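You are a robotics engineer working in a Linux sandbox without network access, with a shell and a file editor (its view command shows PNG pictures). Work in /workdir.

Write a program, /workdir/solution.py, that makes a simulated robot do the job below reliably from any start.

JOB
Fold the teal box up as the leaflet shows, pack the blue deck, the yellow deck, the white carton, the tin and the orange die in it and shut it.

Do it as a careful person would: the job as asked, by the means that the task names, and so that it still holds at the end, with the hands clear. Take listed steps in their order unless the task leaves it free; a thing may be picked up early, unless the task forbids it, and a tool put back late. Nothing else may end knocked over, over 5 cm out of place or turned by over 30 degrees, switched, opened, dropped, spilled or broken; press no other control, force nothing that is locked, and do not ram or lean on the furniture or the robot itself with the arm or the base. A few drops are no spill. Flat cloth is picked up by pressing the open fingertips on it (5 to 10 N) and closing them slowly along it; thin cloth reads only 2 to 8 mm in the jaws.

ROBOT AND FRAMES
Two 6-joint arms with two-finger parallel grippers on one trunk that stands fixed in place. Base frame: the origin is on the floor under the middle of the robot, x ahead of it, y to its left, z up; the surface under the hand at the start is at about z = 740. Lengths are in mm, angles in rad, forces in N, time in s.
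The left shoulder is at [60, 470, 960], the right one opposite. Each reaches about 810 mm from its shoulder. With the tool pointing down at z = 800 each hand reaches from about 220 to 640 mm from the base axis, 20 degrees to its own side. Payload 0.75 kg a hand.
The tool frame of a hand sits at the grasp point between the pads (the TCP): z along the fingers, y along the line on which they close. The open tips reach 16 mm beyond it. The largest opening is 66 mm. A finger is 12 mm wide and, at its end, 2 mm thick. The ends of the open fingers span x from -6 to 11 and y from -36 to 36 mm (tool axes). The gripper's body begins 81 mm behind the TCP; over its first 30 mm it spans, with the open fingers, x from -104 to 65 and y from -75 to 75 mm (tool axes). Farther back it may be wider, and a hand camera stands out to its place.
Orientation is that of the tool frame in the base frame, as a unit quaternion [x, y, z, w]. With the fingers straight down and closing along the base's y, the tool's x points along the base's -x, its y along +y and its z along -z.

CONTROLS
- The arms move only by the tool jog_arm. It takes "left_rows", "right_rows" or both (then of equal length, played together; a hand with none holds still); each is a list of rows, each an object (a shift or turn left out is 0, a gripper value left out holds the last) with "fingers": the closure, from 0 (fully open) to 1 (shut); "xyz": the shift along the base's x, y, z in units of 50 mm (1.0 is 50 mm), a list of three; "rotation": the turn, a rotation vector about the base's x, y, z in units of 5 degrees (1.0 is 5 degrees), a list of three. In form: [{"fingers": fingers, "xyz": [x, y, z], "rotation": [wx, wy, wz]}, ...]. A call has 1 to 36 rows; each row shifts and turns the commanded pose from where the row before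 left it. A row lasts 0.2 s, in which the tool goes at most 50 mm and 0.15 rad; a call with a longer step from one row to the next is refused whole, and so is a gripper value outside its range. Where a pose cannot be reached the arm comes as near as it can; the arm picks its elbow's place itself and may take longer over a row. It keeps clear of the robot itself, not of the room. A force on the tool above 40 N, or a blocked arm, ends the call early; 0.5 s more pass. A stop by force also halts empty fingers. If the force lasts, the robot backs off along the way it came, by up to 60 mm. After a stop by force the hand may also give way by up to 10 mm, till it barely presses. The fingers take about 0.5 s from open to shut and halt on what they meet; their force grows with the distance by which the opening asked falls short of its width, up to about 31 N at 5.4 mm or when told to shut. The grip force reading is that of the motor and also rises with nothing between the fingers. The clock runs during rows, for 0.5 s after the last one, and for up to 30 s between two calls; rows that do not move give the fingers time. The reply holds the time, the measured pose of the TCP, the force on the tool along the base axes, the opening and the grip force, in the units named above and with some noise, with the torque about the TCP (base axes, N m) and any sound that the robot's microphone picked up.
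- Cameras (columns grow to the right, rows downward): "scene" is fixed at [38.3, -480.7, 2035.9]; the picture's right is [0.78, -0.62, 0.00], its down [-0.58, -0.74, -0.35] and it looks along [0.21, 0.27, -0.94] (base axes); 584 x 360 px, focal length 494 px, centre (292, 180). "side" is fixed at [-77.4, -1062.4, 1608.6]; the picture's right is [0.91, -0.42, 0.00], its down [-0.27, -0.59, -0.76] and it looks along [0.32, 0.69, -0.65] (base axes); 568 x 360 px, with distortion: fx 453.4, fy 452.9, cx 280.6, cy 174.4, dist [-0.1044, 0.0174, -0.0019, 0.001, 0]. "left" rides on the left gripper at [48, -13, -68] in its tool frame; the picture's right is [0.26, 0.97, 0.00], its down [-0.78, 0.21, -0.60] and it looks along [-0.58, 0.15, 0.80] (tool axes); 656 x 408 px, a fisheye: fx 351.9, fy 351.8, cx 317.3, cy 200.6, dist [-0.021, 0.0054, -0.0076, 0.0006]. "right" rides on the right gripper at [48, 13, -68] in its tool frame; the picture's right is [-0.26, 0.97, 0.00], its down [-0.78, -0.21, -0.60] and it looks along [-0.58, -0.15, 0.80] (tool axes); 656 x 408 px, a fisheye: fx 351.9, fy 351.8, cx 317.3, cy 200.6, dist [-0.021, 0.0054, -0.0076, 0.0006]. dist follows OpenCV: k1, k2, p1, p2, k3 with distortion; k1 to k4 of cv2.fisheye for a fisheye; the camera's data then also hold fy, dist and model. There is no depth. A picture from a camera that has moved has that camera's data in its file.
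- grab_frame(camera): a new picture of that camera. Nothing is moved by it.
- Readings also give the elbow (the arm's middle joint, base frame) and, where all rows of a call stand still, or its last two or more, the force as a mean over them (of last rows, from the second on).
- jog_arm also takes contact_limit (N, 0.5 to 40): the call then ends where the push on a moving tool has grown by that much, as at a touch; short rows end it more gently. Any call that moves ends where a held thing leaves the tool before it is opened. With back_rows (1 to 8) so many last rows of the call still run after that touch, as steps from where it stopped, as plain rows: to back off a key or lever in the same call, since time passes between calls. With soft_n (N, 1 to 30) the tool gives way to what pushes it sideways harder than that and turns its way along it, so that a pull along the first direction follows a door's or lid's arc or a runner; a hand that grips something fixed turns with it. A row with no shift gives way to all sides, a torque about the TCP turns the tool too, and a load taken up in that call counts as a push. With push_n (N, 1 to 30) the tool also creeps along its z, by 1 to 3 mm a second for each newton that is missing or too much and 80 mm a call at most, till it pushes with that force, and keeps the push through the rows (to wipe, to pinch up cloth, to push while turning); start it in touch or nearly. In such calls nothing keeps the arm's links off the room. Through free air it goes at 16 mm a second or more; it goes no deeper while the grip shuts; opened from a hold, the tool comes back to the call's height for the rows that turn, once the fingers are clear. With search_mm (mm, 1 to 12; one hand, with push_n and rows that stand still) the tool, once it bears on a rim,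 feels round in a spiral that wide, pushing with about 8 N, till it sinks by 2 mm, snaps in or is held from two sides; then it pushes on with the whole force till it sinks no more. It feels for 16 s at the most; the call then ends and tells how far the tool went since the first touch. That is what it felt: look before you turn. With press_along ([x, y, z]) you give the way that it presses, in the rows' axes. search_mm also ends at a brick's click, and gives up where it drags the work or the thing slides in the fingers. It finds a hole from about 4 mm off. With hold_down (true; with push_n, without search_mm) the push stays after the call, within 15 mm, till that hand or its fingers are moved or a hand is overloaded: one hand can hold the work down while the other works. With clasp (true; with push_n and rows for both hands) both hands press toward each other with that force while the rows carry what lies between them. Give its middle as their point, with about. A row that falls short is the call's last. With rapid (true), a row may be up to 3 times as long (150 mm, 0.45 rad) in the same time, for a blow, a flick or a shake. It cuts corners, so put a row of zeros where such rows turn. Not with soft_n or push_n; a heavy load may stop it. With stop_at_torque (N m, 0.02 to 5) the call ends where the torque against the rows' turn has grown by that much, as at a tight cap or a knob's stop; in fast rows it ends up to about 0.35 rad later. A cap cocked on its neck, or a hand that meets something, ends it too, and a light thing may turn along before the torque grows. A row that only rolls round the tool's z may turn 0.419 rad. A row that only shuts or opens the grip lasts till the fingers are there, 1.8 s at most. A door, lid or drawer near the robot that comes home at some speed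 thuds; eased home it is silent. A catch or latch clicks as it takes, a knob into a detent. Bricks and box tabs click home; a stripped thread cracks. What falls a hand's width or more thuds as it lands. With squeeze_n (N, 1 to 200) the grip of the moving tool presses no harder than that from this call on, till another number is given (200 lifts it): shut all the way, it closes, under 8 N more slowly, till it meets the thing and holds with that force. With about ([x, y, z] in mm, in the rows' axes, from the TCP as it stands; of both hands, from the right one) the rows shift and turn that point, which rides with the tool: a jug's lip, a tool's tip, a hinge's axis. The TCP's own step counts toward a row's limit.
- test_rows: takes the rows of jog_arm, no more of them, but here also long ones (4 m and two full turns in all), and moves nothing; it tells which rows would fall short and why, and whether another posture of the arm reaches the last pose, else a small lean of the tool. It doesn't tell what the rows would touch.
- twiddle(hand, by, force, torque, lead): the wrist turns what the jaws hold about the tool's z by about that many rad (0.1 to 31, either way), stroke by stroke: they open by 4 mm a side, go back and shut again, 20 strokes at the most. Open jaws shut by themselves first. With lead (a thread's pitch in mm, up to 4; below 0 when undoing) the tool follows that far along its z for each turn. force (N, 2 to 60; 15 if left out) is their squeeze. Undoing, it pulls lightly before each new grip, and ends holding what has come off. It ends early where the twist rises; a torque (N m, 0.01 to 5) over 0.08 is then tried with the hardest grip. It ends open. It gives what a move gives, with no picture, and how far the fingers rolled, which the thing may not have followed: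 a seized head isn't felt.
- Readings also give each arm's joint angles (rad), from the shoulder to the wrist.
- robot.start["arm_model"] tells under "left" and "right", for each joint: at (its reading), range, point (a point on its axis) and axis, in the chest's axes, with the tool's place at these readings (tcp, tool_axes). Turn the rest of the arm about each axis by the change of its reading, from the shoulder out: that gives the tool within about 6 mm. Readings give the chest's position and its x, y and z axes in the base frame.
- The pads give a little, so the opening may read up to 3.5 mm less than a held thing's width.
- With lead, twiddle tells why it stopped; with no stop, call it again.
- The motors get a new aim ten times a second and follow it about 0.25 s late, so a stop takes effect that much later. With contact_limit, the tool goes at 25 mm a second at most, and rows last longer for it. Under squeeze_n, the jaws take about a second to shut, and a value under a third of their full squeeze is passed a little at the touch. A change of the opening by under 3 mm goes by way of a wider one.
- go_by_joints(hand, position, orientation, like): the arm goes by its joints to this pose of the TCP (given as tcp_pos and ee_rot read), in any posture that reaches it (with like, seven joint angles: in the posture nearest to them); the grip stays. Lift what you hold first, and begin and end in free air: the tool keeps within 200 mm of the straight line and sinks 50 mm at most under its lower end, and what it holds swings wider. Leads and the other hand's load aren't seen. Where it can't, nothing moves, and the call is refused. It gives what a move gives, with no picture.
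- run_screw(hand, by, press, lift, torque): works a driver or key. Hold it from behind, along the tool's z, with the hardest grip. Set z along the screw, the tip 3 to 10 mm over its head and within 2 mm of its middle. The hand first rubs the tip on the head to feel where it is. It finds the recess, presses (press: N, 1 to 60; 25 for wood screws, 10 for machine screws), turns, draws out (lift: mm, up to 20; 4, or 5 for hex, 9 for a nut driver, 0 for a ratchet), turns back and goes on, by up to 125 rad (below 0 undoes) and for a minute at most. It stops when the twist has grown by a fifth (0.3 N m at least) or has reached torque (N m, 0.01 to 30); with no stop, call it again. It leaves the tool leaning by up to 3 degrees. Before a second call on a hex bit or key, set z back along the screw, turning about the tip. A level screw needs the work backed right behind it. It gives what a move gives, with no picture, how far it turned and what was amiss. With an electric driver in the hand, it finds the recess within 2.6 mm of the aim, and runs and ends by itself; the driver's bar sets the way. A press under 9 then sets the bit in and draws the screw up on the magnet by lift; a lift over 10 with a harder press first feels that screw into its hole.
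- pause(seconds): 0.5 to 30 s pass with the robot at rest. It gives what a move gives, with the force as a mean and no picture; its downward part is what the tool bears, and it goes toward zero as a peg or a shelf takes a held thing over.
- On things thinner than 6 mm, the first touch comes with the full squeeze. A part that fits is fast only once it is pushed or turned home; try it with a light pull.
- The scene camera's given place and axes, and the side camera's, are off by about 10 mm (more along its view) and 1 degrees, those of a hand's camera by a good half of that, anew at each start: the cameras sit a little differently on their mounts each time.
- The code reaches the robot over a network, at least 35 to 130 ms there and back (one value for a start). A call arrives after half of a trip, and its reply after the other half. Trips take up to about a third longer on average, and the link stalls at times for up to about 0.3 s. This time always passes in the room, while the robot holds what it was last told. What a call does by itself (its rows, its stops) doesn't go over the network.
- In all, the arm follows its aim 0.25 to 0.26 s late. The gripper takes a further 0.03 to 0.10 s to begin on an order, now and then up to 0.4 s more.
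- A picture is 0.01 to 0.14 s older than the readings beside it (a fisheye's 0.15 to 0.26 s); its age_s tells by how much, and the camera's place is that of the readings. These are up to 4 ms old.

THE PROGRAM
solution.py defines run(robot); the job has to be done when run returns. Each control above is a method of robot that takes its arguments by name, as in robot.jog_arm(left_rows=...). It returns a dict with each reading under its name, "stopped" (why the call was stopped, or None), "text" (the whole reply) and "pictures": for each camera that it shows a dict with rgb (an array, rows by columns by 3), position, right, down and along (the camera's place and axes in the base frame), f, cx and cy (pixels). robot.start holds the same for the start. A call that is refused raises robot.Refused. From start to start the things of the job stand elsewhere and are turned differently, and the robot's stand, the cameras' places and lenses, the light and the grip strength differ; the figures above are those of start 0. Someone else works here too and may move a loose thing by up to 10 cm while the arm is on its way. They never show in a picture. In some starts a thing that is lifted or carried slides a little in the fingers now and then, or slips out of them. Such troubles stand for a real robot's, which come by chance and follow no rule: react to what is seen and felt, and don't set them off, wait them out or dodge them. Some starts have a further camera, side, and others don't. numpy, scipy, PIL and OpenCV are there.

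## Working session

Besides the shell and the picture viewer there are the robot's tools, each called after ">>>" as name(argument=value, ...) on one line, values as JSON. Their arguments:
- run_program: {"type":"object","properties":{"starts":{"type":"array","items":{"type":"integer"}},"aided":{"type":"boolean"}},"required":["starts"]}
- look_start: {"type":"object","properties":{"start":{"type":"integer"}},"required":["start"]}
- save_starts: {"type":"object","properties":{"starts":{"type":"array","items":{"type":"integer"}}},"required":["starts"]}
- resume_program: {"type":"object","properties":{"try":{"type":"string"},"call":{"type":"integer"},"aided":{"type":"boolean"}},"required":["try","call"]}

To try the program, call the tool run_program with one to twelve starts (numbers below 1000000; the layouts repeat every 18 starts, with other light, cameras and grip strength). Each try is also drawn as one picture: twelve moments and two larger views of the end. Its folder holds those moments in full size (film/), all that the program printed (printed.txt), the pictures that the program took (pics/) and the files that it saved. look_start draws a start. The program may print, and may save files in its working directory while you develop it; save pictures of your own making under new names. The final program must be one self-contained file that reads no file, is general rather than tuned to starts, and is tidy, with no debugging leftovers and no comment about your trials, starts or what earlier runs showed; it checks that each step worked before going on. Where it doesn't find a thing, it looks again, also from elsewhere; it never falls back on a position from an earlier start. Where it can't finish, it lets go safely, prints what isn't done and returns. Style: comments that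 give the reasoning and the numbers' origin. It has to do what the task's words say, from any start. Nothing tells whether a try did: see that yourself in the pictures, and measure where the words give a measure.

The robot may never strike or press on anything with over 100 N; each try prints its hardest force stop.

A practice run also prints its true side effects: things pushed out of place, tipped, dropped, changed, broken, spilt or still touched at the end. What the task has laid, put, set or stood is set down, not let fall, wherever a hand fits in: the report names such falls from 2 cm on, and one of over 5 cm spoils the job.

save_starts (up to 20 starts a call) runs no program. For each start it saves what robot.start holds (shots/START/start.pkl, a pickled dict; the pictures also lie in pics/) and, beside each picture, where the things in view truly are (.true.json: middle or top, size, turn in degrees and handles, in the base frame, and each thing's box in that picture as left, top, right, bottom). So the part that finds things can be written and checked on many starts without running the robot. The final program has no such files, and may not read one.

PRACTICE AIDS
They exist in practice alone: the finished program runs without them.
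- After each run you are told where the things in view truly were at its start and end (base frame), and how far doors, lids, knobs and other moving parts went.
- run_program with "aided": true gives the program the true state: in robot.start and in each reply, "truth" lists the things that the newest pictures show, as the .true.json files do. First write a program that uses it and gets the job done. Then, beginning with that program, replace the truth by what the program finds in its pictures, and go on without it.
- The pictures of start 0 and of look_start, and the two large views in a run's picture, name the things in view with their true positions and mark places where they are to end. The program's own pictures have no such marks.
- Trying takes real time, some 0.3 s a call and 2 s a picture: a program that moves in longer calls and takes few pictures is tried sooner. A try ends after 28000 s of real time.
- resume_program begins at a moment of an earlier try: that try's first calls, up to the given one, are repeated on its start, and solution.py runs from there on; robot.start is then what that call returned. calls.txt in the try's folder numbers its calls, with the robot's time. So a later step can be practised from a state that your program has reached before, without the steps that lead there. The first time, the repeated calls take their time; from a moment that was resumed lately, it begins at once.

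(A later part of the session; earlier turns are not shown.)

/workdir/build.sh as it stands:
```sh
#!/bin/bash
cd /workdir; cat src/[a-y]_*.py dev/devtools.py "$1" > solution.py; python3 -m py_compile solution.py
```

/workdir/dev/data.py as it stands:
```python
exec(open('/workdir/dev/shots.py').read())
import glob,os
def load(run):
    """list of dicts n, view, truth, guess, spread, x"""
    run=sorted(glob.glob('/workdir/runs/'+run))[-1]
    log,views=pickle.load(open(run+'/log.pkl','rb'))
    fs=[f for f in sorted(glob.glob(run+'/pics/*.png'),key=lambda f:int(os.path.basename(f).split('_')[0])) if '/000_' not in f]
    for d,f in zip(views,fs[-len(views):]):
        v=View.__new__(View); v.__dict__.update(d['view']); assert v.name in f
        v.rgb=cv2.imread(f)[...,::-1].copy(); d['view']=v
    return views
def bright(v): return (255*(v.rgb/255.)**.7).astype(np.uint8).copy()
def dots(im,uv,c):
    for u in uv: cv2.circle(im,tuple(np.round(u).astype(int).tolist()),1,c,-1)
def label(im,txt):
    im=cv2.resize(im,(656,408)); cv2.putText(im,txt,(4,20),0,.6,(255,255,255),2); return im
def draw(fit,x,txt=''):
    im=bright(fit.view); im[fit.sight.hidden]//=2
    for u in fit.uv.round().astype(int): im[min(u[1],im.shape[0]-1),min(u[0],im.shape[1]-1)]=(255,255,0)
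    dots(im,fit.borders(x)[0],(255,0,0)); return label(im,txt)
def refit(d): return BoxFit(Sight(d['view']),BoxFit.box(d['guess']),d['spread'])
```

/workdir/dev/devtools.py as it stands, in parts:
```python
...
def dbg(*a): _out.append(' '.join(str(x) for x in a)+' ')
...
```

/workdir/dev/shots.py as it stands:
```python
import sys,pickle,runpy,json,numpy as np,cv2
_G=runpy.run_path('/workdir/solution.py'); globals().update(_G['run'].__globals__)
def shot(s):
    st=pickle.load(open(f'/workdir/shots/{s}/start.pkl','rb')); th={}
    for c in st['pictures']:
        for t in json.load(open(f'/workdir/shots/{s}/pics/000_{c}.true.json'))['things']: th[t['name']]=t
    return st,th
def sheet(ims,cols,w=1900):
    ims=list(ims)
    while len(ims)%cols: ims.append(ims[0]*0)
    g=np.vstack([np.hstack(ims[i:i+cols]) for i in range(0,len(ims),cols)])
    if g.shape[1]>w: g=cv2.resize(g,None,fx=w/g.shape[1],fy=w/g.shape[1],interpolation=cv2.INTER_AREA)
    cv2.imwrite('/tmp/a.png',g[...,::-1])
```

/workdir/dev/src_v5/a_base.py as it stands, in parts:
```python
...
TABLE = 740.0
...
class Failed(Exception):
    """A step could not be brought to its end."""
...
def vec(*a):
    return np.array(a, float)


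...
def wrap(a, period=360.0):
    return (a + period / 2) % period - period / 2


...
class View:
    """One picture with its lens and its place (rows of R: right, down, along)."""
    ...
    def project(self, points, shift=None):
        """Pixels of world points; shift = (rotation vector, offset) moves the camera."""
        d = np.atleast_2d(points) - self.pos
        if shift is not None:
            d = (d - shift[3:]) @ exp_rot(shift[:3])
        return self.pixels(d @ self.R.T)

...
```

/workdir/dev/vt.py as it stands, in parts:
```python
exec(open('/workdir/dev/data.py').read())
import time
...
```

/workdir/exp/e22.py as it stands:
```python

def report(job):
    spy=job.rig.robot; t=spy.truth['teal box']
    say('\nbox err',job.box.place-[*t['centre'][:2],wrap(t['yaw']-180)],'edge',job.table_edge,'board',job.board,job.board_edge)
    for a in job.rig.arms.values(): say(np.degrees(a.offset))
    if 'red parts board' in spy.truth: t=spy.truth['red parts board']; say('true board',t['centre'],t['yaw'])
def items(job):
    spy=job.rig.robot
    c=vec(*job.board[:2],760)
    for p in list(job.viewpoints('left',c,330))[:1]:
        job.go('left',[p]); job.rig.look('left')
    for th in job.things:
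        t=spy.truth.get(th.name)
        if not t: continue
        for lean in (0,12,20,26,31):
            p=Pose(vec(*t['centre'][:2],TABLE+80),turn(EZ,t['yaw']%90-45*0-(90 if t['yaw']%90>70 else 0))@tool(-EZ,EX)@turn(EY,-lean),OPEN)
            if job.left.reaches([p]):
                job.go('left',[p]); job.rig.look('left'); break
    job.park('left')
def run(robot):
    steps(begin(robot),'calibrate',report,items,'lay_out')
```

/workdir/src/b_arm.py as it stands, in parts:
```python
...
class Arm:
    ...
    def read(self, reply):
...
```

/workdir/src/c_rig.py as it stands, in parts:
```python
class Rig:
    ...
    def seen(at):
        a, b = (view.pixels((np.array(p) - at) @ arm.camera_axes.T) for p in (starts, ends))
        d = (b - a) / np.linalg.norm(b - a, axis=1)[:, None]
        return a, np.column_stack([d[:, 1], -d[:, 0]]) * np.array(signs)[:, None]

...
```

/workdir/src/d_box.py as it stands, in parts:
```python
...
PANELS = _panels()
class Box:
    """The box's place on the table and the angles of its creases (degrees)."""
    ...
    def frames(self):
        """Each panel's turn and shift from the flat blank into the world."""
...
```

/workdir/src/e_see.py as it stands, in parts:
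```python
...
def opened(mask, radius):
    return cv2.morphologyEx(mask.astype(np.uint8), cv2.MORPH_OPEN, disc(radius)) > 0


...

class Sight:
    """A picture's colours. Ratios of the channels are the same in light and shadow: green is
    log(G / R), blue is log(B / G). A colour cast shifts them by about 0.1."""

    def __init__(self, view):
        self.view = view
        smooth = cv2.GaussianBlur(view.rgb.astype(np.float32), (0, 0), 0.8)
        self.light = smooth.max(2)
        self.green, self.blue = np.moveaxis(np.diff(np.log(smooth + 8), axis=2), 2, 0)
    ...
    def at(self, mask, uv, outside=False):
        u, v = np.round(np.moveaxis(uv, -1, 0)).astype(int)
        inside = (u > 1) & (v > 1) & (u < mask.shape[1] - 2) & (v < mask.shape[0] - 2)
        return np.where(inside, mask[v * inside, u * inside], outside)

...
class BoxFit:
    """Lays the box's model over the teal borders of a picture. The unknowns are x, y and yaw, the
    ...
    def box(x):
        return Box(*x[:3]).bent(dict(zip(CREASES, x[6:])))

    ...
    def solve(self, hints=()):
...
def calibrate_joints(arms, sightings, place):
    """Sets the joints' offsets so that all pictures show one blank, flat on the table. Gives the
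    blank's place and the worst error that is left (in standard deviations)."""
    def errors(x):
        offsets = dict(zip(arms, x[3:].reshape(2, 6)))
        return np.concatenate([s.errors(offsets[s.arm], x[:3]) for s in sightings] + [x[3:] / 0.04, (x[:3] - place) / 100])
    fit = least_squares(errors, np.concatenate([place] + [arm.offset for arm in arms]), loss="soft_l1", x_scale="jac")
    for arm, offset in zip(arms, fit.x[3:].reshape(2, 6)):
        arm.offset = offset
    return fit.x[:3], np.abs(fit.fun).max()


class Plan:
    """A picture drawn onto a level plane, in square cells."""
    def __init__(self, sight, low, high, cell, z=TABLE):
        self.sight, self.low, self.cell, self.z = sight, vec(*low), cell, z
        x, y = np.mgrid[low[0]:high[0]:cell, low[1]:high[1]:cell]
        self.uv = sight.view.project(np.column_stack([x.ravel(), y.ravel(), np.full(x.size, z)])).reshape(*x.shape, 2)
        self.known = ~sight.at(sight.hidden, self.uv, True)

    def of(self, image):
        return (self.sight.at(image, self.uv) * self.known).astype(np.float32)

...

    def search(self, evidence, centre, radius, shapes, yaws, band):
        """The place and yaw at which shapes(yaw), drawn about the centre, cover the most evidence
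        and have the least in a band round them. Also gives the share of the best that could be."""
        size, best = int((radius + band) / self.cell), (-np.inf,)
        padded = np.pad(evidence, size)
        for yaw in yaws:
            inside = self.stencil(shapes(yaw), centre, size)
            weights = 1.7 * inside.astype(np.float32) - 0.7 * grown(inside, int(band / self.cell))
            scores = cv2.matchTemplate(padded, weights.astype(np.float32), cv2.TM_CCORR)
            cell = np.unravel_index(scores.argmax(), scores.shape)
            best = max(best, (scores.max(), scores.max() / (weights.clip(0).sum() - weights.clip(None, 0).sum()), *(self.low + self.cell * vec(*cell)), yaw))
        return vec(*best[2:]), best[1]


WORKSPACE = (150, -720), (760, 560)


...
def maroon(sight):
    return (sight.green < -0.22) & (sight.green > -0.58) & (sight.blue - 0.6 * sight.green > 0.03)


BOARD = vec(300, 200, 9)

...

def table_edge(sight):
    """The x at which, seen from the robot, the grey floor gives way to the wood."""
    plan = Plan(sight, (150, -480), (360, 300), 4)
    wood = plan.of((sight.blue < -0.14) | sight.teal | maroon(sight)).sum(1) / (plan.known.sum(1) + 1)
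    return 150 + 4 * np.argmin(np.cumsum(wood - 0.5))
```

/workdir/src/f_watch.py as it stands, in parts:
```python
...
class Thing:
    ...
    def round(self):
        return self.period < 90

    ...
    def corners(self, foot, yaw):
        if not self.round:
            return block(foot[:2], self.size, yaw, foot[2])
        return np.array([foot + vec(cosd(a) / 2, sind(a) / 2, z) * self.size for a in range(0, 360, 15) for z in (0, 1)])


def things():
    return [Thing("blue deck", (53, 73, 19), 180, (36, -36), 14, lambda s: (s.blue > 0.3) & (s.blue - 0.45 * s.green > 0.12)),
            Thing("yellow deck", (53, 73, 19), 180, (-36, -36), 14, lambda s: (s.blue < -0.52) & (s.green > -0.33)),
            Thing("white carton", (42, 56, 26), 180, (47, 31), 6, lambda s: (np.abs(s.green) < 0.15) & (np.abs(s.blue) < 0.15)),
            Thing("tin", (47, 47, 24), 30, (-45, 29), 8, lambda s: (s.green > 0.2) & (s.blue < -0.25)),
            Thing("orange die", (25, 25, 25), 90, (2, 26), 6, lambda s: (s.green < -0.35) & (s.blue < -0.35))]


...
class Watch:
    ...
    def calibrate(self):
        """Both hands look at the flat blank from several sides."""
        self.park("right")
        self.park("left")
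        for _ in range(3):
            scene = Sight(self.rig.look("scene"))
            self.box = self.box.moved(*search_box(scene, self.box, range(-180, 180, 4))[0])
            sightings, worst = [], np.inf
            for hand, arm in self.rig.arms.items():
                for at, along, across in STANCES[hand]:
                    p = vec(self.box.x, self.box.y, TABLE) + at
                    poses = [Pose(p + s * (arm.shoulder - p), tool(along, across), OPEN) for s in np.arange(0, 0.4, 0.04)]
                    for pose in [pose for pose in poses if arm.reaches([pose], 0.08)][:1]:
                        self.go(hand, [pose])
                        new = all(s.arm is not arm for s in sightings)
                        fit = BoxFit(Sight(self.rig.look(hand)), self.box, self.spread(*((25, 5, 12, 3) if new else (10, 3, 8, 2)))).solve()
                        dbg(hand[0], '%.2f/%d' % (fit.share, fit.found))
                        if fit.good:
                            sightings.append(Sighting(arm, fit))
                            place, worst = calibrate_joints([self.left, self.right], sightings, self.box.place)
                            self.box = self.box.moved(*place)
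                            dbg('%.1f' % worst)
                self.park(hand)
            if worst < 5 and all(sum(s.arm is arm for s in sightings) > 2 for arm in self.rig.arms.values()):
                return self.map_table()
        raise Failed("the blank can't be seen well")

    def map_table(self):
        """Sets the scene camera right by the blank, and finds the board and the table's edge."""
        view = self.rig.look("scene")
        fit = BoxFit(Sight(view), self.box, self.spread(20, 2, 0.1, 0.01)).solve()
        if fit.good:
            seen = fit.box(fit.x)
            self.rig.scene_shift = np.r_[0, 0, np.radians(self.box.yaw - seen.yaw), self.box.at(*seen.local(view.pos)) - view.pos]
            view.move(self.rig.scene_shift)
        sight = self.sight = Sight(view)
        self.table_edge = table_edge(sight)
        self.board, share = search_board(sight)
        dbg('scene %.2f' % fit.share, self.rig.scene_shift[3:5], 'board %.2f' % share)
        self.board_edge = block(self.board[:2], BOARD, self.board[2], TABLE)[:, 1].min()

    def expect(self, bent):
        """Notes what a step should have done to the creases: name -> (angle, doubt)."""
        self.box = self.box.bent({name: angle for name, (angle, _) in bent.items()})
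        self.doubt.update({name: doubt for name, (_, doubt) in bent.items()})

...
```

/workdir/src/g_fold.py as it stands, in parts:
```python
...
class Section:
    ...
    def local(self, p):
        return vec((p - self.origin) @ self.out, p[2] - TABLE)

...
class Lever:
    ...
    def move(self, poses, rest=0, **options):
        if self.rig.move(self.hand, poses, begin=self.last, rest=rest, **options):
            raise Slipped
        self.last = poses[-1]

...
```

View /tmp/a.png

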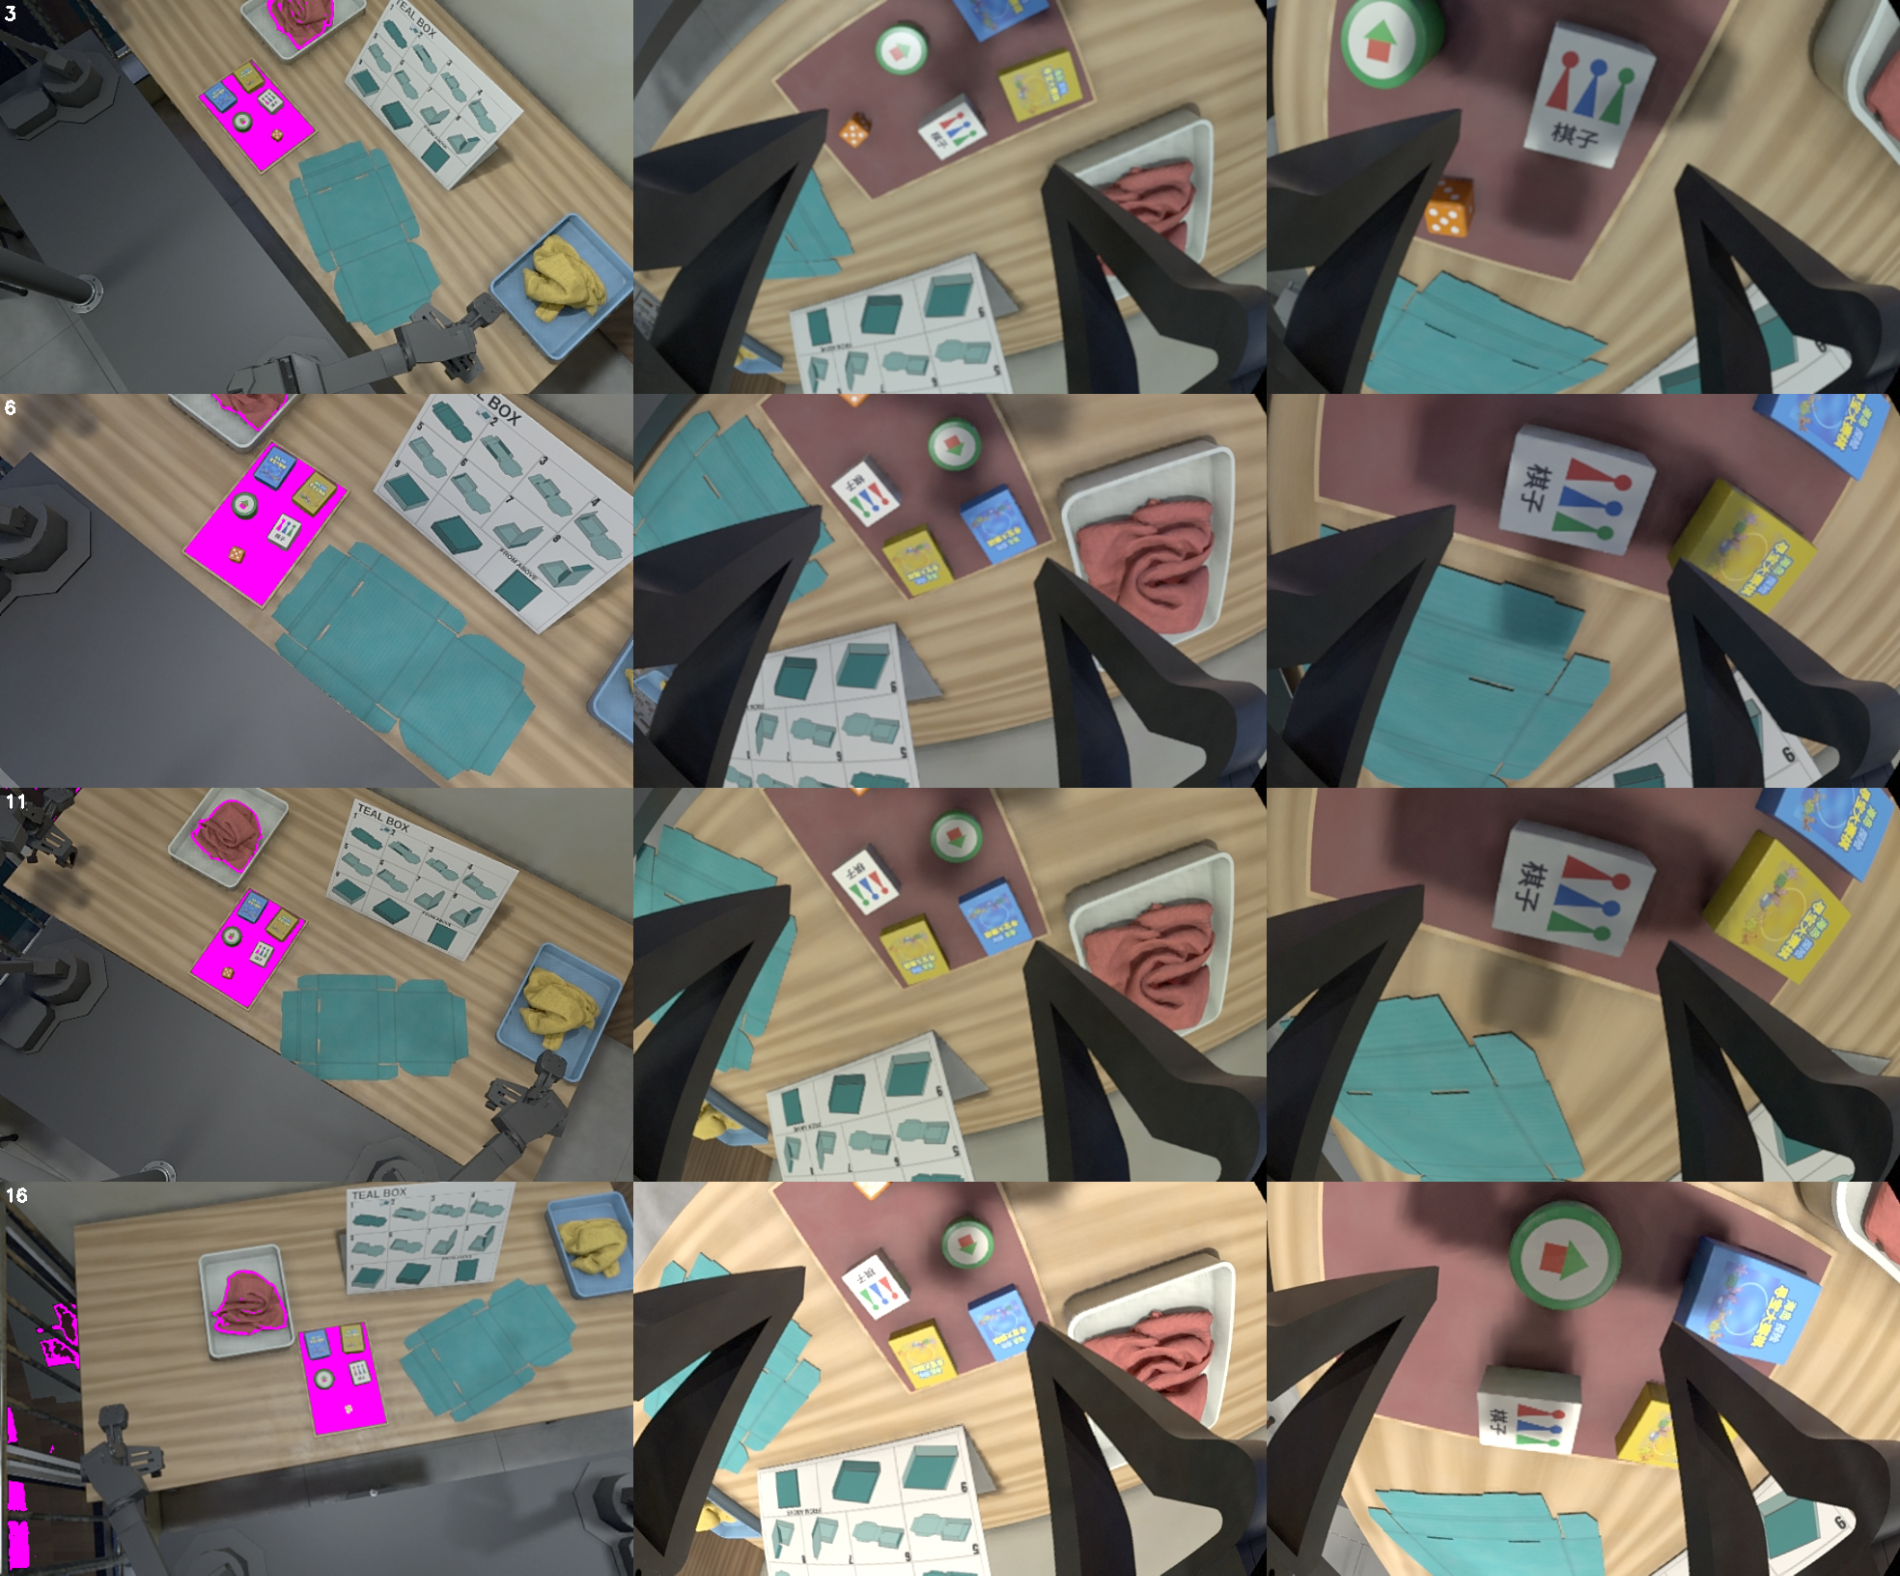

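```bash
cd /workdir; python3 - <<'E'
p='/workdir/src/e_see.py'; s=open(p).read()
a=s.index('BOARD = vec(300'); b=s.index('def table_edge')
s=s[:a]+'''def find_board(sight):
    """The corners of the board: the largest maroon patch, and its bare rim of 4 mm."""
    plan = Plan(sight, *WORKSPACE, 2, TABLE + BOARD)
    patches = cv2.findContours(opened(plan.of(maroon(sight)), 3).astype(np.uint8), cv2.RETR_EXTERNAL, cv2.CHAIN_APPROX_SIMPLE)[0]
    if not patches:
        raise Failed("the board can't be seen")
    centre, size, yaw = cv2.minAreaRect(max(patches, key=cv2.contourArea))
    return (plan.low + plan.cell * cv2.boxPoints((centre, np.add(size, 4), yaw))[:, ::-1]).astype(np.float32)


'''+s[b:]
s=s.replace('WORKSPACE = (150, -720), (760, 560)','WORKSPACE = (150, -720), (760, 560)\nBOARD = 9.0     # its thickness')
open(p,'w').write(s)
p='/workdir/src/f_watch.py'; s=open(p).read()
a=s.index('        self.board, share = search_board'); b=s.index('    def expect')
s=s[:a]+'''        self.board = find_board(sight)
        self.board_edge = self.board[:, 1].min()
        dbg('scene %.2f' % fit.share, 'board %.0f' % self.board_edge, 'edge', self.table_edge)

'''+s[b:]
s=s.replace('if worst < 5 and','if worst < 12 and').replace("                        dbg(hand[0], '%.2f/%d' % (fit.share, fit.found))\n","").replace("                            dbg('%.1f' % worst)\n","").replace("            if worst < 12","            dbg('cal', len(sightings), '%.1f' % worst)\n            if worst < 12")
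open(p,'w').write(s)
E
./build.sh exp/e22.py; cat > /tmp/v3.py <<'E'
exec(open('/workdir/dev/data.py').read())
ims=[]
for s in range(18):
    if os.path.exists(f'/workdir/runs/064_start{s}'):
        V=load(f'064_start{s}'); k=max(i for i,d in enumerate(V) if d['view'].name=='scene' and 'guess' in d and d['spread'][3]<1); d=V[k]; v=d['view']; t=d['truth']['teal box']; x=d['x']
    else:
        st,th=shot(s); v=View('scene',st['pictures']['scene']); t=th['teal box']
        x=BoxFit(Sight(v),Box(*t['centre'][:2],t['yaw']-180),np.r_[20,20,2,.1,.01,.01,[.3]*14]).solve().x
    tb=Box(*t['centre'][:2],wrap(t['yaw']-180)); seen=BoxFit.box(x); v.move(np.r_[0,0,np.radians(wrap(tb.yaw-seen.yaw)),tb.at(*seen.local(v.pos))-v.pos])
    S=Sight(v); B=find_board(S); e=B[:,1].min(); P=Plan(S,(150,-700),(700,300),2)
    im=np.ascontiguousarray(np.dstack([S.at(bright(v)[...,c],P.uv) for c in range(3)]).astype(np.uint8))
    c=lambda p:((np.array(p)[...,:2]-P.low)/2)[...,::-1].astype(np.int32)
    cv2.polylines(im,[c(B)],True,(255,255,0))
    for n,(R,tt) in Box(402,min(e-215,-175),0).frames().items(): cv2.polylines(im,[c(np.pad(PANELS[n][3],((0,0),(0,1)))@R.T+tt)],True,(255,0,0))
    te=table_edge(S); cv2.line(im,c((te,-700)).tolist(),c((te,300)).tolist(),(0,255,0))
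    im=im[::-1,::-1].copy(); cv2.putText(im,'%d e%d t%d'%(s,e,te),(4,20),0,.6,(255,255,255),2); ims.append(im)
sheet(ims,4)
E
python3 /tmp/v3.py
```

```text
(no output)
```

View /tmp/a.png

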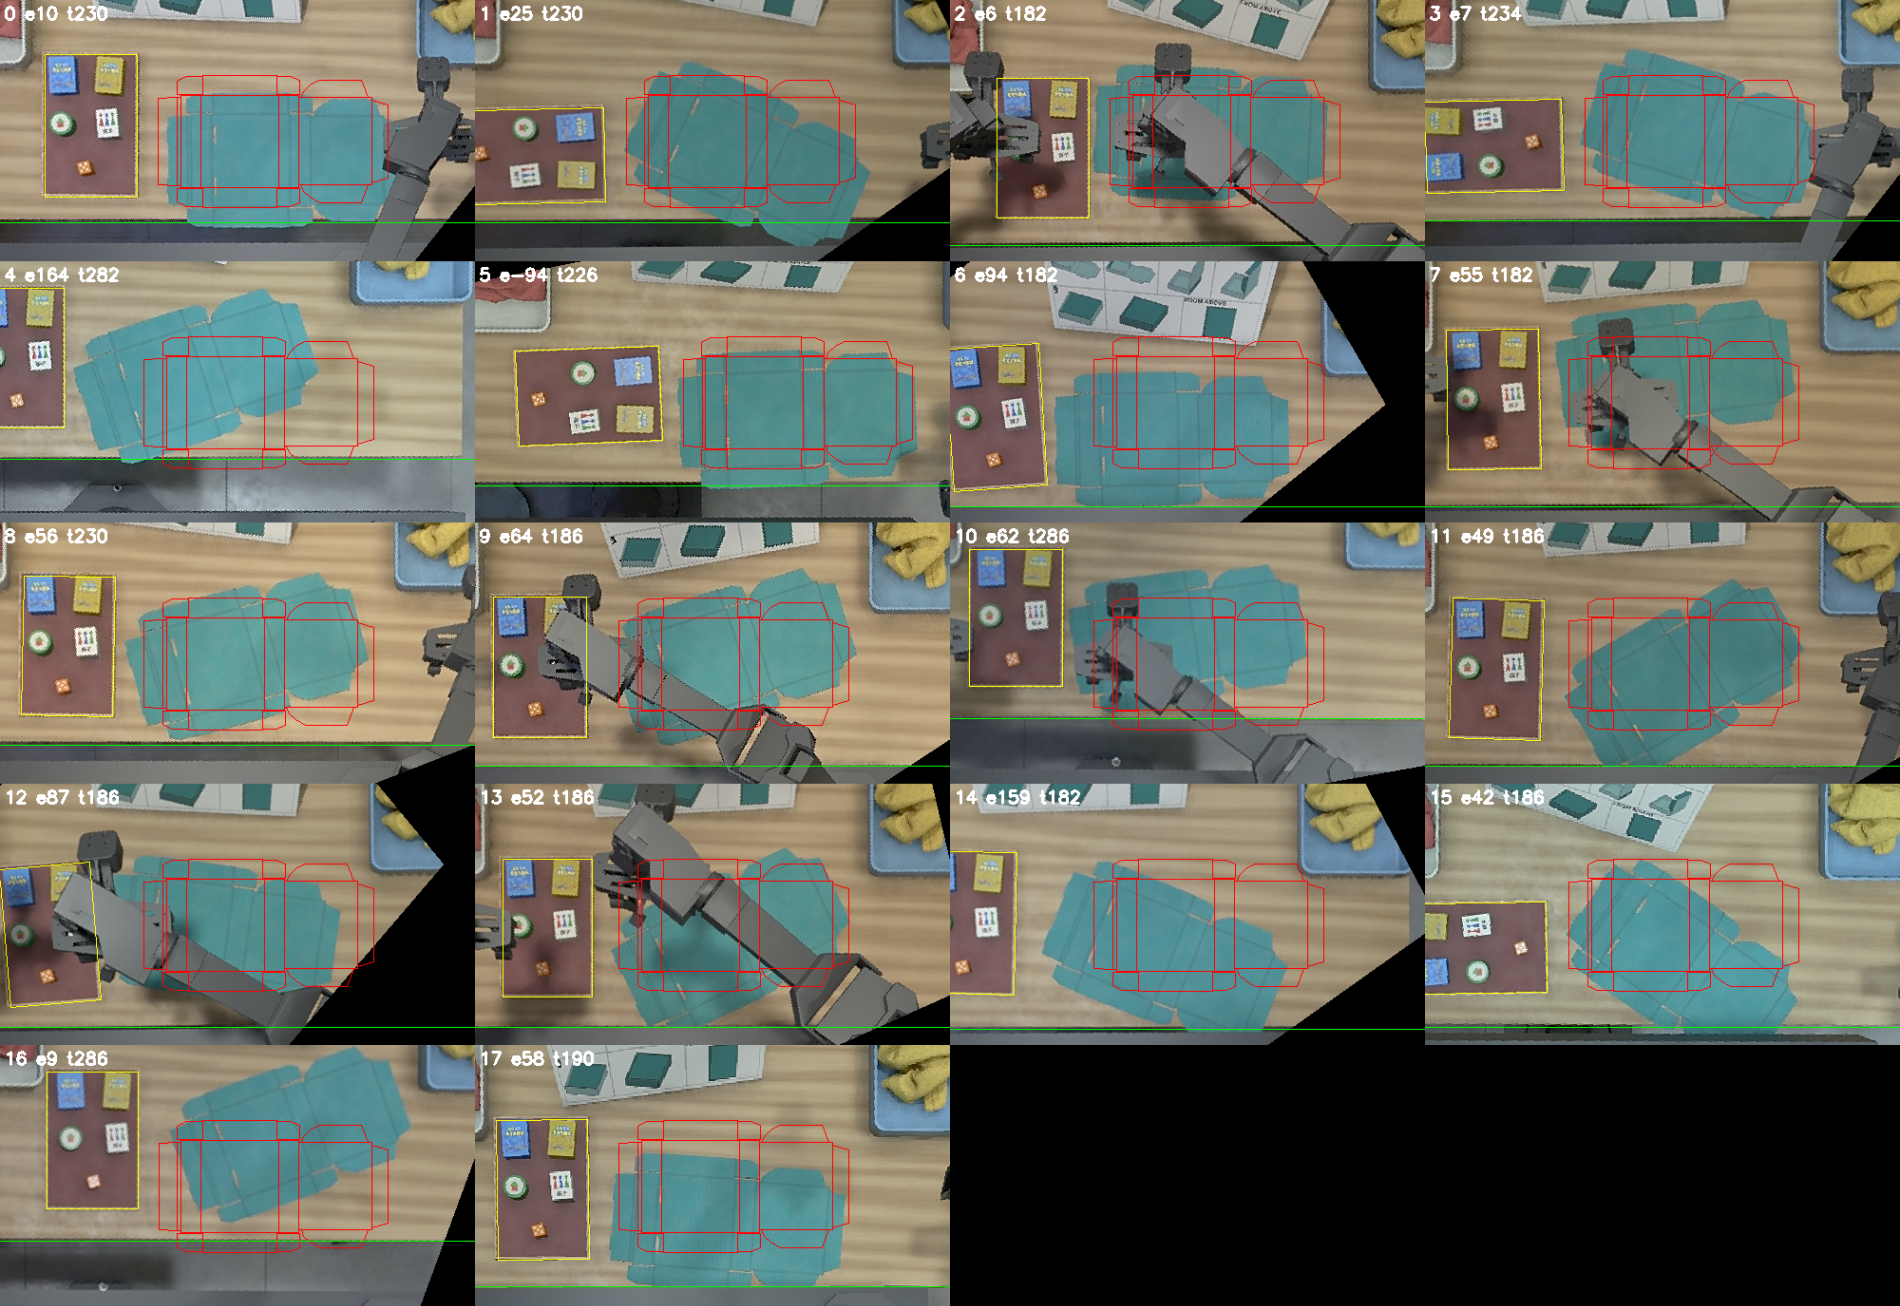

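```bash
cd /workdir; python3 - <<'E'
p='/workdir/src/e_see.py'; s=open(p).read()
s+='''

def search_thing(sight, thing, foot, reach, cell):
    """Where within reach of a foot point a thing's shape fits its colour best, with bare board,
    table or card round it. Gives x, y and yaw, and the share of the best score that could be."""
    own = thing.colour(sight)
    bare = (maroon(sight) | wooden(sight) | sight.teal) & ~own
    yaws = [thing.yaw] if thing.round else np.arange(0, thing.period, 10)
    # The shape as seen depends on the place, so the search is done over, more and more finely.
    for reach, cell, turns in ((reach, cell, (-8, -4, 0, 4, 8)), (15, 1.0, (-2, -1, 0, 1, 2)), (4, 0.7, ())):
        plan = Plan(sight, foot[:2] - reach - 80, foot[:2] + reach + 80, cell, foot[2] + thing.size[2])
        place, share = plan.search(plan.of(1.0 * own - bare), foot[:2], 70, lambda yaw: [thing.corners(foot, yaw)], yaws, 6, reach)
        foot, yaws = np.r_[place[:2], foot[2]], yaws if thing.round else place[2] + np.array(turns)
    return place, share
'''
s=s.replace('''def find_board(sight):''','''def wooden(sight):
    return (sight.green < -0.05) & (sight.green > -0.38) & (sight.blue < -0.14) & (sight.blue > -0.52)


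def find_board(sight):''')
s=s.replace('''yaws, band):''','''yaws, band, reach=np.inf):''')
s=s.replace('''        padded = np.pad(evidence, size)
''','''        padded, afar = np.pad(evidence, size), np.linalg.norm(self.places - centre, axis=2) > reach
''')
s=s.replace('''cv2.TM_CCORR)
''','''cv2.TM_CCORR) - 1e6 * afar
''')
s=s.replace('''            best = max(best, (scores.max(), scores.max() / (weights.clip(0).sum() - weights.clip(None, 0).sum()), *(self.low + self.cell * vec(*cell)), yaw))
''','''            best = max(best, (scores.max(), scores.max() / np.abs(weights).sum(), *self.places[cell], yaw))
''')
s=s.replace('''        x, y = np.mgrid[low[0]:high[0]:cell, low[1]:high[1]:cell]
        self.uv = sight.view.project(np.column_stack([x.ravel(), y.ravel(), np.full(x.size, z)])).reshape(*x.shape, 2)
''','''        self.places = np.moveaxis(np.mgrid[low[0]:high[0]:cell, low[1]:high[1]:cell], 0, 2)
        points = np.insert(self.places.astype(float), 2, z, axis=2)
        self.uv = sight.view.project(points.reshape(-1, 3)).reshape(self.places.shape)
''')
open(p,'w').write(s)
E
./build.sh exp/e22.py; cat > dev/it.py <<'E'
exec(open('/workdir/dev/data.py').read())
import time
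ims=[]; rng=np.random.default_rng(0); R={}
for s in (0,1,3,4,5,6,8,11,14,15,16,17):
    V=load(f'064_start{s}'); k=max(i for i,d in enumerate(V) if d['view'].name=='scene' and 'guess' in d and d['spread'][3]<1)
    for j,d in enumerate(V[k:k+7]):
        v=d['view']
        if v.name=='right': break
        S=Sight(v)
        for th in things():
            t=d['truth'].get(th.name)
            if not t: continue
            foot=vec(*t['centre'][:2],749)
            if j>1 and np.linalg.norm(v.tips[:2]-foot[:2])>40: continue
            kind=['scene','high','hover'][min(j,2)]
            pl,sh=search_thing(S,th,foot+[*rng.normal(size=2)*20,0],200 if j==0 else 110,2.5)
            e=pl-[*foot[:2],t['yaw']]; e[2]=0 if th.round else wrap(e[2],th.period)
            R.setdefault((kind,th.name),[]).append([*e,sh])
            bad=np.hypot(*e[:2])>(25 if j==0 else 12) or abs(e[2])>(4 if j>1 else 10) or sh<.4
            if bad and (j!=1 or 'all' in sys.argv):
                print(s,kind,th.name,e.round(1),round(sh,2)); im=bright(v); own=th.colour(S); im[own]=im[own]//2+np.uint8([127,0,127])
                cv2.polylines(im,[cv2.convexHull(v.project(th.corners(np.r_[pl[:2],749],pl[2])).astype(np.int32))],True,(0,255,0)); ims.append(label(im,f'{s} {th.name}'))
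for k,r in sorted(R.items()): r=np.array(r); print(k,len(r),'med|e|',np.median(np.abs(r[:,:3]),0).round(1),'share min/med %.2f %.2f'%(r[:,3].min(),np.median(r[:,3])))
if ims: sheet(ims[:12],3)
E
time python3 dev/it.py
```

```text
0 scene blue deck [22.8 11.9  0. ] 0.75
0 scene yellow deck [24.5  9.6  1. ] 0.68
0 scene white carton [24.3  9.7  2. ] 0.82
0 scene tin [23.6 12.1  0. ] 0.28
0 scene orange die [20.9  8.2  9. ] 0.38
0 hover yellow deck [5.9 0.3 0. ] 0.4
0 hover white carton [ 7.4 -2.4  0. ] 0.21
0 hover tin [10.1 -3.4  0. ] 0.39
1 scene blue deck [-22.7  38.6   0. ] 0.71
1 scene yellow deck [-25.7  38.3   0. ] 0.52
1 scene white carton [-24.2  43.1   2. ] 0.8
1 scene tin [-22.1  42.1   0. ] 0.35
1 scene orange die [-23.6  44.6  -5. ] 0.65
3 scene tin [-10.    2.9   0. ] 0.33
3 scene orange die [-8.8  3.4 15. ] 0.3
3 hover orange die [ 1.9 -2.5  5. ] 0.59
4 scene blue deck [ 18.6 -31.7  -4. ] 0.66
4 scene yellow deck [ 17.3 -31.7  -3. ] 0.58
4 scene white carton [156.  152.9  76. ] 0.71
4 scene tin [ 17.2 -25.    0. ] 0.17
4 scene orange die [ 88.7 -65.5 -11. ] 0.19
5 scene blue deck [11.6 13.2  1. ] 0.22
5 scene yellow deck [108.4  17.4   7. ] 0.1
5 scene tin [ 9.7 14.2  0. ] 0.33
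5 scene orange die [ 7.9 17.6 16. ] 0.52
5 hover orange die [ 6.4 -2.2  6. ] 0.63
8 scene blue deck [ 3.7 26.1  1. ] 0.68
8 scene yellow deck [ 6.1 25.   1. ] 0.76
8 scene white carton [ 6.3 24.7  2. ] 0.73
8 scene tin [ 3.3 24.6  0. ] 0.29
11 scene tin [ -1.9 -14.9   0. ] 0.29
14 scene blue deck [ 7.7 34.1 -1. ] 0.7
14 scene yellow deck [10.3 30.4  1. ] 0.65
14 scene white carton [ 8.7 30.5  0. ] 0.75
14 scene tin [ 6.4 32.8  0. ] 0.29
14 scene orange die [ 4.5 29.1  1. ] 0.35
14 hover orange die [-2.3  2.2 -6. ] 0.57
15 scene white carton [-221.4   44.6   -4. ] 0.6
15 scene tin [-1.   9.6  0. ] 0.12
15 scene orange die [ 37.3  80.2 -11. ] 0.19
16 scene tin [11.4 14.2  0. ] 0.13
16 scene orange die [ 89.6 -47.5  -8. ] 0.16
('high', 'blue deck') 12 med|e| [5.8 5.  1. ] share min/med 0.12 0.72
('high', 'orange die') 12 med|e| [7.4 4.9 6. ] share min/med 0.10 0.19
('high', 'tin') 12 med|e| [6.1 4.1 0. ] share min/med 0.35 0.43
('high', 'white carton') 12 med|e| [5.7 4.4 1. ] share min/med 0.54 0.74
('high', 'yellow deck') 12 med|e| [4.6 5.1 0.5] share min/med 0.24 0.72
('hover', 'blue deck') 12 med|e| [3.  3.1 1. ] share min/med 0.49 0.75
('hover', 'orange die') 12 med|e| [5.2 2.2 2.5] share min/med 0.54 0.61
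('hover', 'tin') 12 med|e| [4.4 1.6 0. ] share min/med 0.39 0.47
('hover', 'white carton') 12 med|e| [4.8 2.7 0.5] share min/med 0.21 0.70
('hover', 'yellow deck') 11 med|e| [3.1 2.4 1. ] share min/med 0.40 0.58
('scene', 'blue deck') 12 med|e| [10.5 14.   1. ] share min/med 0.22 0.69
('scene', 'orange die') 12 med|e| [11.3 20.3  7.5] share min/med 0.16 0.45
('scene', 'tin') 12 med|e| [ 9.9 14.2  0. ] share min/med 0.12 0.29
('scene', 'white carton') 12 med|e| [12.3 15.   1.5] share min/med 0.60 0.76
('scene', 'yellow deck') 12 med|e| [12.3 16.6  1. ] share min/med 0.10 0.66
real	0m12.982s
user	0m13.023s
sys	0m0.164s
```

```bash
cd /workdir; python3 - <<'E'
p='/workdir/src/e_see.py'; s=open(p).read()
s=s[:s.index('def search_thing')]
s+='''def search_thing(sight, thing, foot, reach):
    """Where within reach of a foot point a thing's shape fits its colour best, with bare board,
    table or card round it. Gives x, y and yaw, and the share of the best score that could be."""
    own, bare = thing.colour(sight), maroon(sight) | wooden(sight) | sight.teal
    yaws = [thing.yaw] if thing.round else np.arange(0, thing.period, 10)
    # The shape as seen depends on the place, so the search is done over, more and more finely.
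    for reach, cell, turns in ((reach, 2.0, (-8, -4, 0, 4, 8)), (15, 1.0, (-2, -1, 0, 1, 2)), (4, 0.8, ())):
        plan = Plan(sight, foot[:2] - reach - 120, foot[:2] + reach + 120, cell, foot[2] + thing.size[2])
        evidence = -plan.of(bare)
        # Filling each patch covers the print on it. Larger patches are the tubs or the leaflet.
        for patch in outlines(opened(plan.of(own), 1)):
            if cell * max(cv2.minAreaRect(patch)[1]) < np.linalg.norm(thing.size) + 25:
                cv2.fillConvexPoly(evidence, cv2.convexHull(patch), 1.0)
        place, share = plan.search(evidence, foot[:2], 70, lambda yaw: [thing.corners(foot, yaw)], yaws, 6, reach)
        foot, yaws = np.r_[place[:2], foot[2]], yaws if thing.round else place[2] + np.array(turns)
    return place, share
'''
s=s.replace('''cv2.findContours(opened(plan.of(maroon(sight)), 3).astype(np.uint8), cv2.RETR_EXTERNAL, cv2.CHAIN_APPROX_SIMPLE)[0]''','outlines(opened(plan.of(maroon(sight)), 3))')
s=s.replace('''class Sight:''','''def outlines(mask):
    return cv2.findContours(mask.astype(np.uint8), cv2.RETR_EXTERNAL, cv2.CHAIN_APPROX_SIMPLE)[0]


class Sight:''')
open(p,'w').write(s)
E
./build.sh exp/e22.py; cat > dev/it.py <<'E'
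exec(open('/workdir/dev/data.py').read())
import time
ims=[]; rng=np.random.default_rng(0); R={}; FP={}
def show(v,th,pl,txt):
    im=bright(v); own=th.colour(Sight(v)); im[own]=im[own]//2+np.uint8([127,0,127])
    cv2.polylines(im,[cv2.convexHull(v.project(th.corners(np.r_[pl[:2],749],pl[2])).astype(np.int32))],True,(0,255,0)); ims.append(label(im,txt))
for s in (0,1,3,4,5,6,8,11,14,15,16,17):
    V=load(f'064_start{s}'); k=max(i for i,d in enumerate(V) if d['view'].name=='scene' and 'guess' in d and d['spread'][3]<1)
    d=V[k]; v=d['view']; t=d['truth']['teal box']; tb=Box(*t['centre'][:2],wrap(t['yaw']-180)); seen=BoxFit.box(d['x']); v.move(np.r_[0,0,np.radians(wrap(tb.yaw-seen.yaw)),tb.at(*seen.local(v.pos))-v.pos]); T=dict(d['truth'])
    for j,d in enumerate(V[k:k+7]):
        v=d['view']; T.update(d['truth'])
        if v.name=='right': break
        S=Sight(v)
        for th in things():
            t=T[th.name]; foot=vec(*t['centre'][:2],749); kind=['scene','high','hover'][min(j,2)]
            far=j>1 and np.linalg.norm(v.tips[:2]-foot[:2])>40
            pl,sh=search_thing(S,th,np.r_[v.tips[:2],749] if j>1 else foot+[*rng.normal(size=2)*20,0],200 if j<2 else 110)
            e=pl-[*foot[:2],t['yaw']]; e[2]=0 if th.round else wrap(e[2],th.period)
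            if np.hypot(*e[:2])>30:
                FP.setdefault(th.name,[]).append(sh)
                if sh>.42: show(v,th,pl,f'FP {s} {th.name} {sh:.2f}')
            if far: continue
            R.setdefault((kind,th.name),[]).append([*e,sh])
            bad=np.hypot(*e[:2])>(20 if j==0 else 13) or abs(e[2])>(6 if j>1 else 20) or sh<.55
            if bad and j!=1: print(s,kind,th.name,e.round(1),round(sh,2))
            if bad and j>1: show(v,th,pl,f'{s} {th.name} {sh:.2f}')
for k,r in sorted(R.items()): r=np.array(r); print(k,len(r),'med|e|',np.median(np.abs(r[:,:3]),0).round(1),'share min/med %.2f %.2f'%(r[:,3].min(),np.median(r[:,3])))
print({k:round(max(v),2) for k,v in FP.items()})
if ims: sheet(ims[:9],3,1500)
E
time python3 dev/it.py
```

```text
0 scene tin [3.3 7.9 0. ] 0.48
0 scene orange die [ 0.9  4.9 -3. ] 0.53
0 hover white carton [ 7.4 -2.3  0. ] 0.18
3 scene orange die [-2.  -0.7 -9. ] 0.44
4 scene tin [-3.3  6.2  0. ] 0.2
4 scene orange die [ -21.3 -128.1    3. ] 0.18
5 scene blue deck [ 3.6 14.1  0. ] 0.27
5 scene yellow deck [99.6 18.   7. ] 0.1
8 scene tin [2.5 4.2 0. ] 0.47
11 scene tin [3.  0.8 0. ] 0.54
14 scene orange die [-0.1  9.3 -3. ] 0.53
15 scene white carton [  4.3 -12.6  86. ] 0.75
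15 scene tin [-2.5 -2.2  0. ] 0.12
15 scene orange die [-65.  154.7  -7. ] 0.16
16 scene tin [ 2.3 -3.9  0. ] 0.13
16 scene orange die [ 78.6 -65.2  -6. ] 0.16
('high', 'blue deck') 12 med|e| [4.9 4.8 1. ] share min/med 0.14 0.91
('high', 'orange die') 12 med|e| [108.3  54.4  10. ] share min/med 0.12 0.14
('high', 'tin') 12 med|e| [5.7 4.2 0. ] share min/med 0.76 0.88
('high', 'white carton') 12 med|e| [5.9 4.8 1. ] share min/med 0.74 0.92
('high', 'yellow deck') 12 med|e| [5.  4.9 1. ] share min/med 0.42 0.94
('hover', 'blue deck') 12 med|e| [3.1 3.1 0.5] share min/med 0.57 0.87
('hover', 'orange die') 12 med|e| [4.5 2.3 3. ] share min/med 0.76 0.80
('hover', 'tin') 12 med|e| [4.5 1.8 0. ] share min/med 0.84 0.86
('hover', 'white carton') 12 med|e| [4.8 2.6 0. ] share min/med 0.18 0.89
('hover', 'yellow deck') 11 med|e| [3.7 2.2 1. ] share min/med 0.59 0.81
('scene', 'blue deck') 12 med|e| [2.3 4.3 0.5] share min/med 0.27 0.85
('scene', 'orange die') 12 med|e| [1.4 7.5 3.5] share min/med 0.16 0.67
('scene', 'tin') 12 med|e| [2.5 5.2 0. ] share min/med 0.12 0.55
('scene', 'white carton') 12 med|e| [3.3 4.6 3. ] share min/med 0.75 0.88
('scene', 'yellow deck') 12 med|e| [2.6 3.7 2. ] share min/med 0.10 0.89
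{'orange die': np.float64(0.27), 'white carton': np.float64(0.72), 'blue deck': np.float64(0.34), 'tin': np.float64(0.18), 'yellow deck': np.float64(0.34)}
real	0m37.923s
user	1m11.674s
sys	0m0.252s
```

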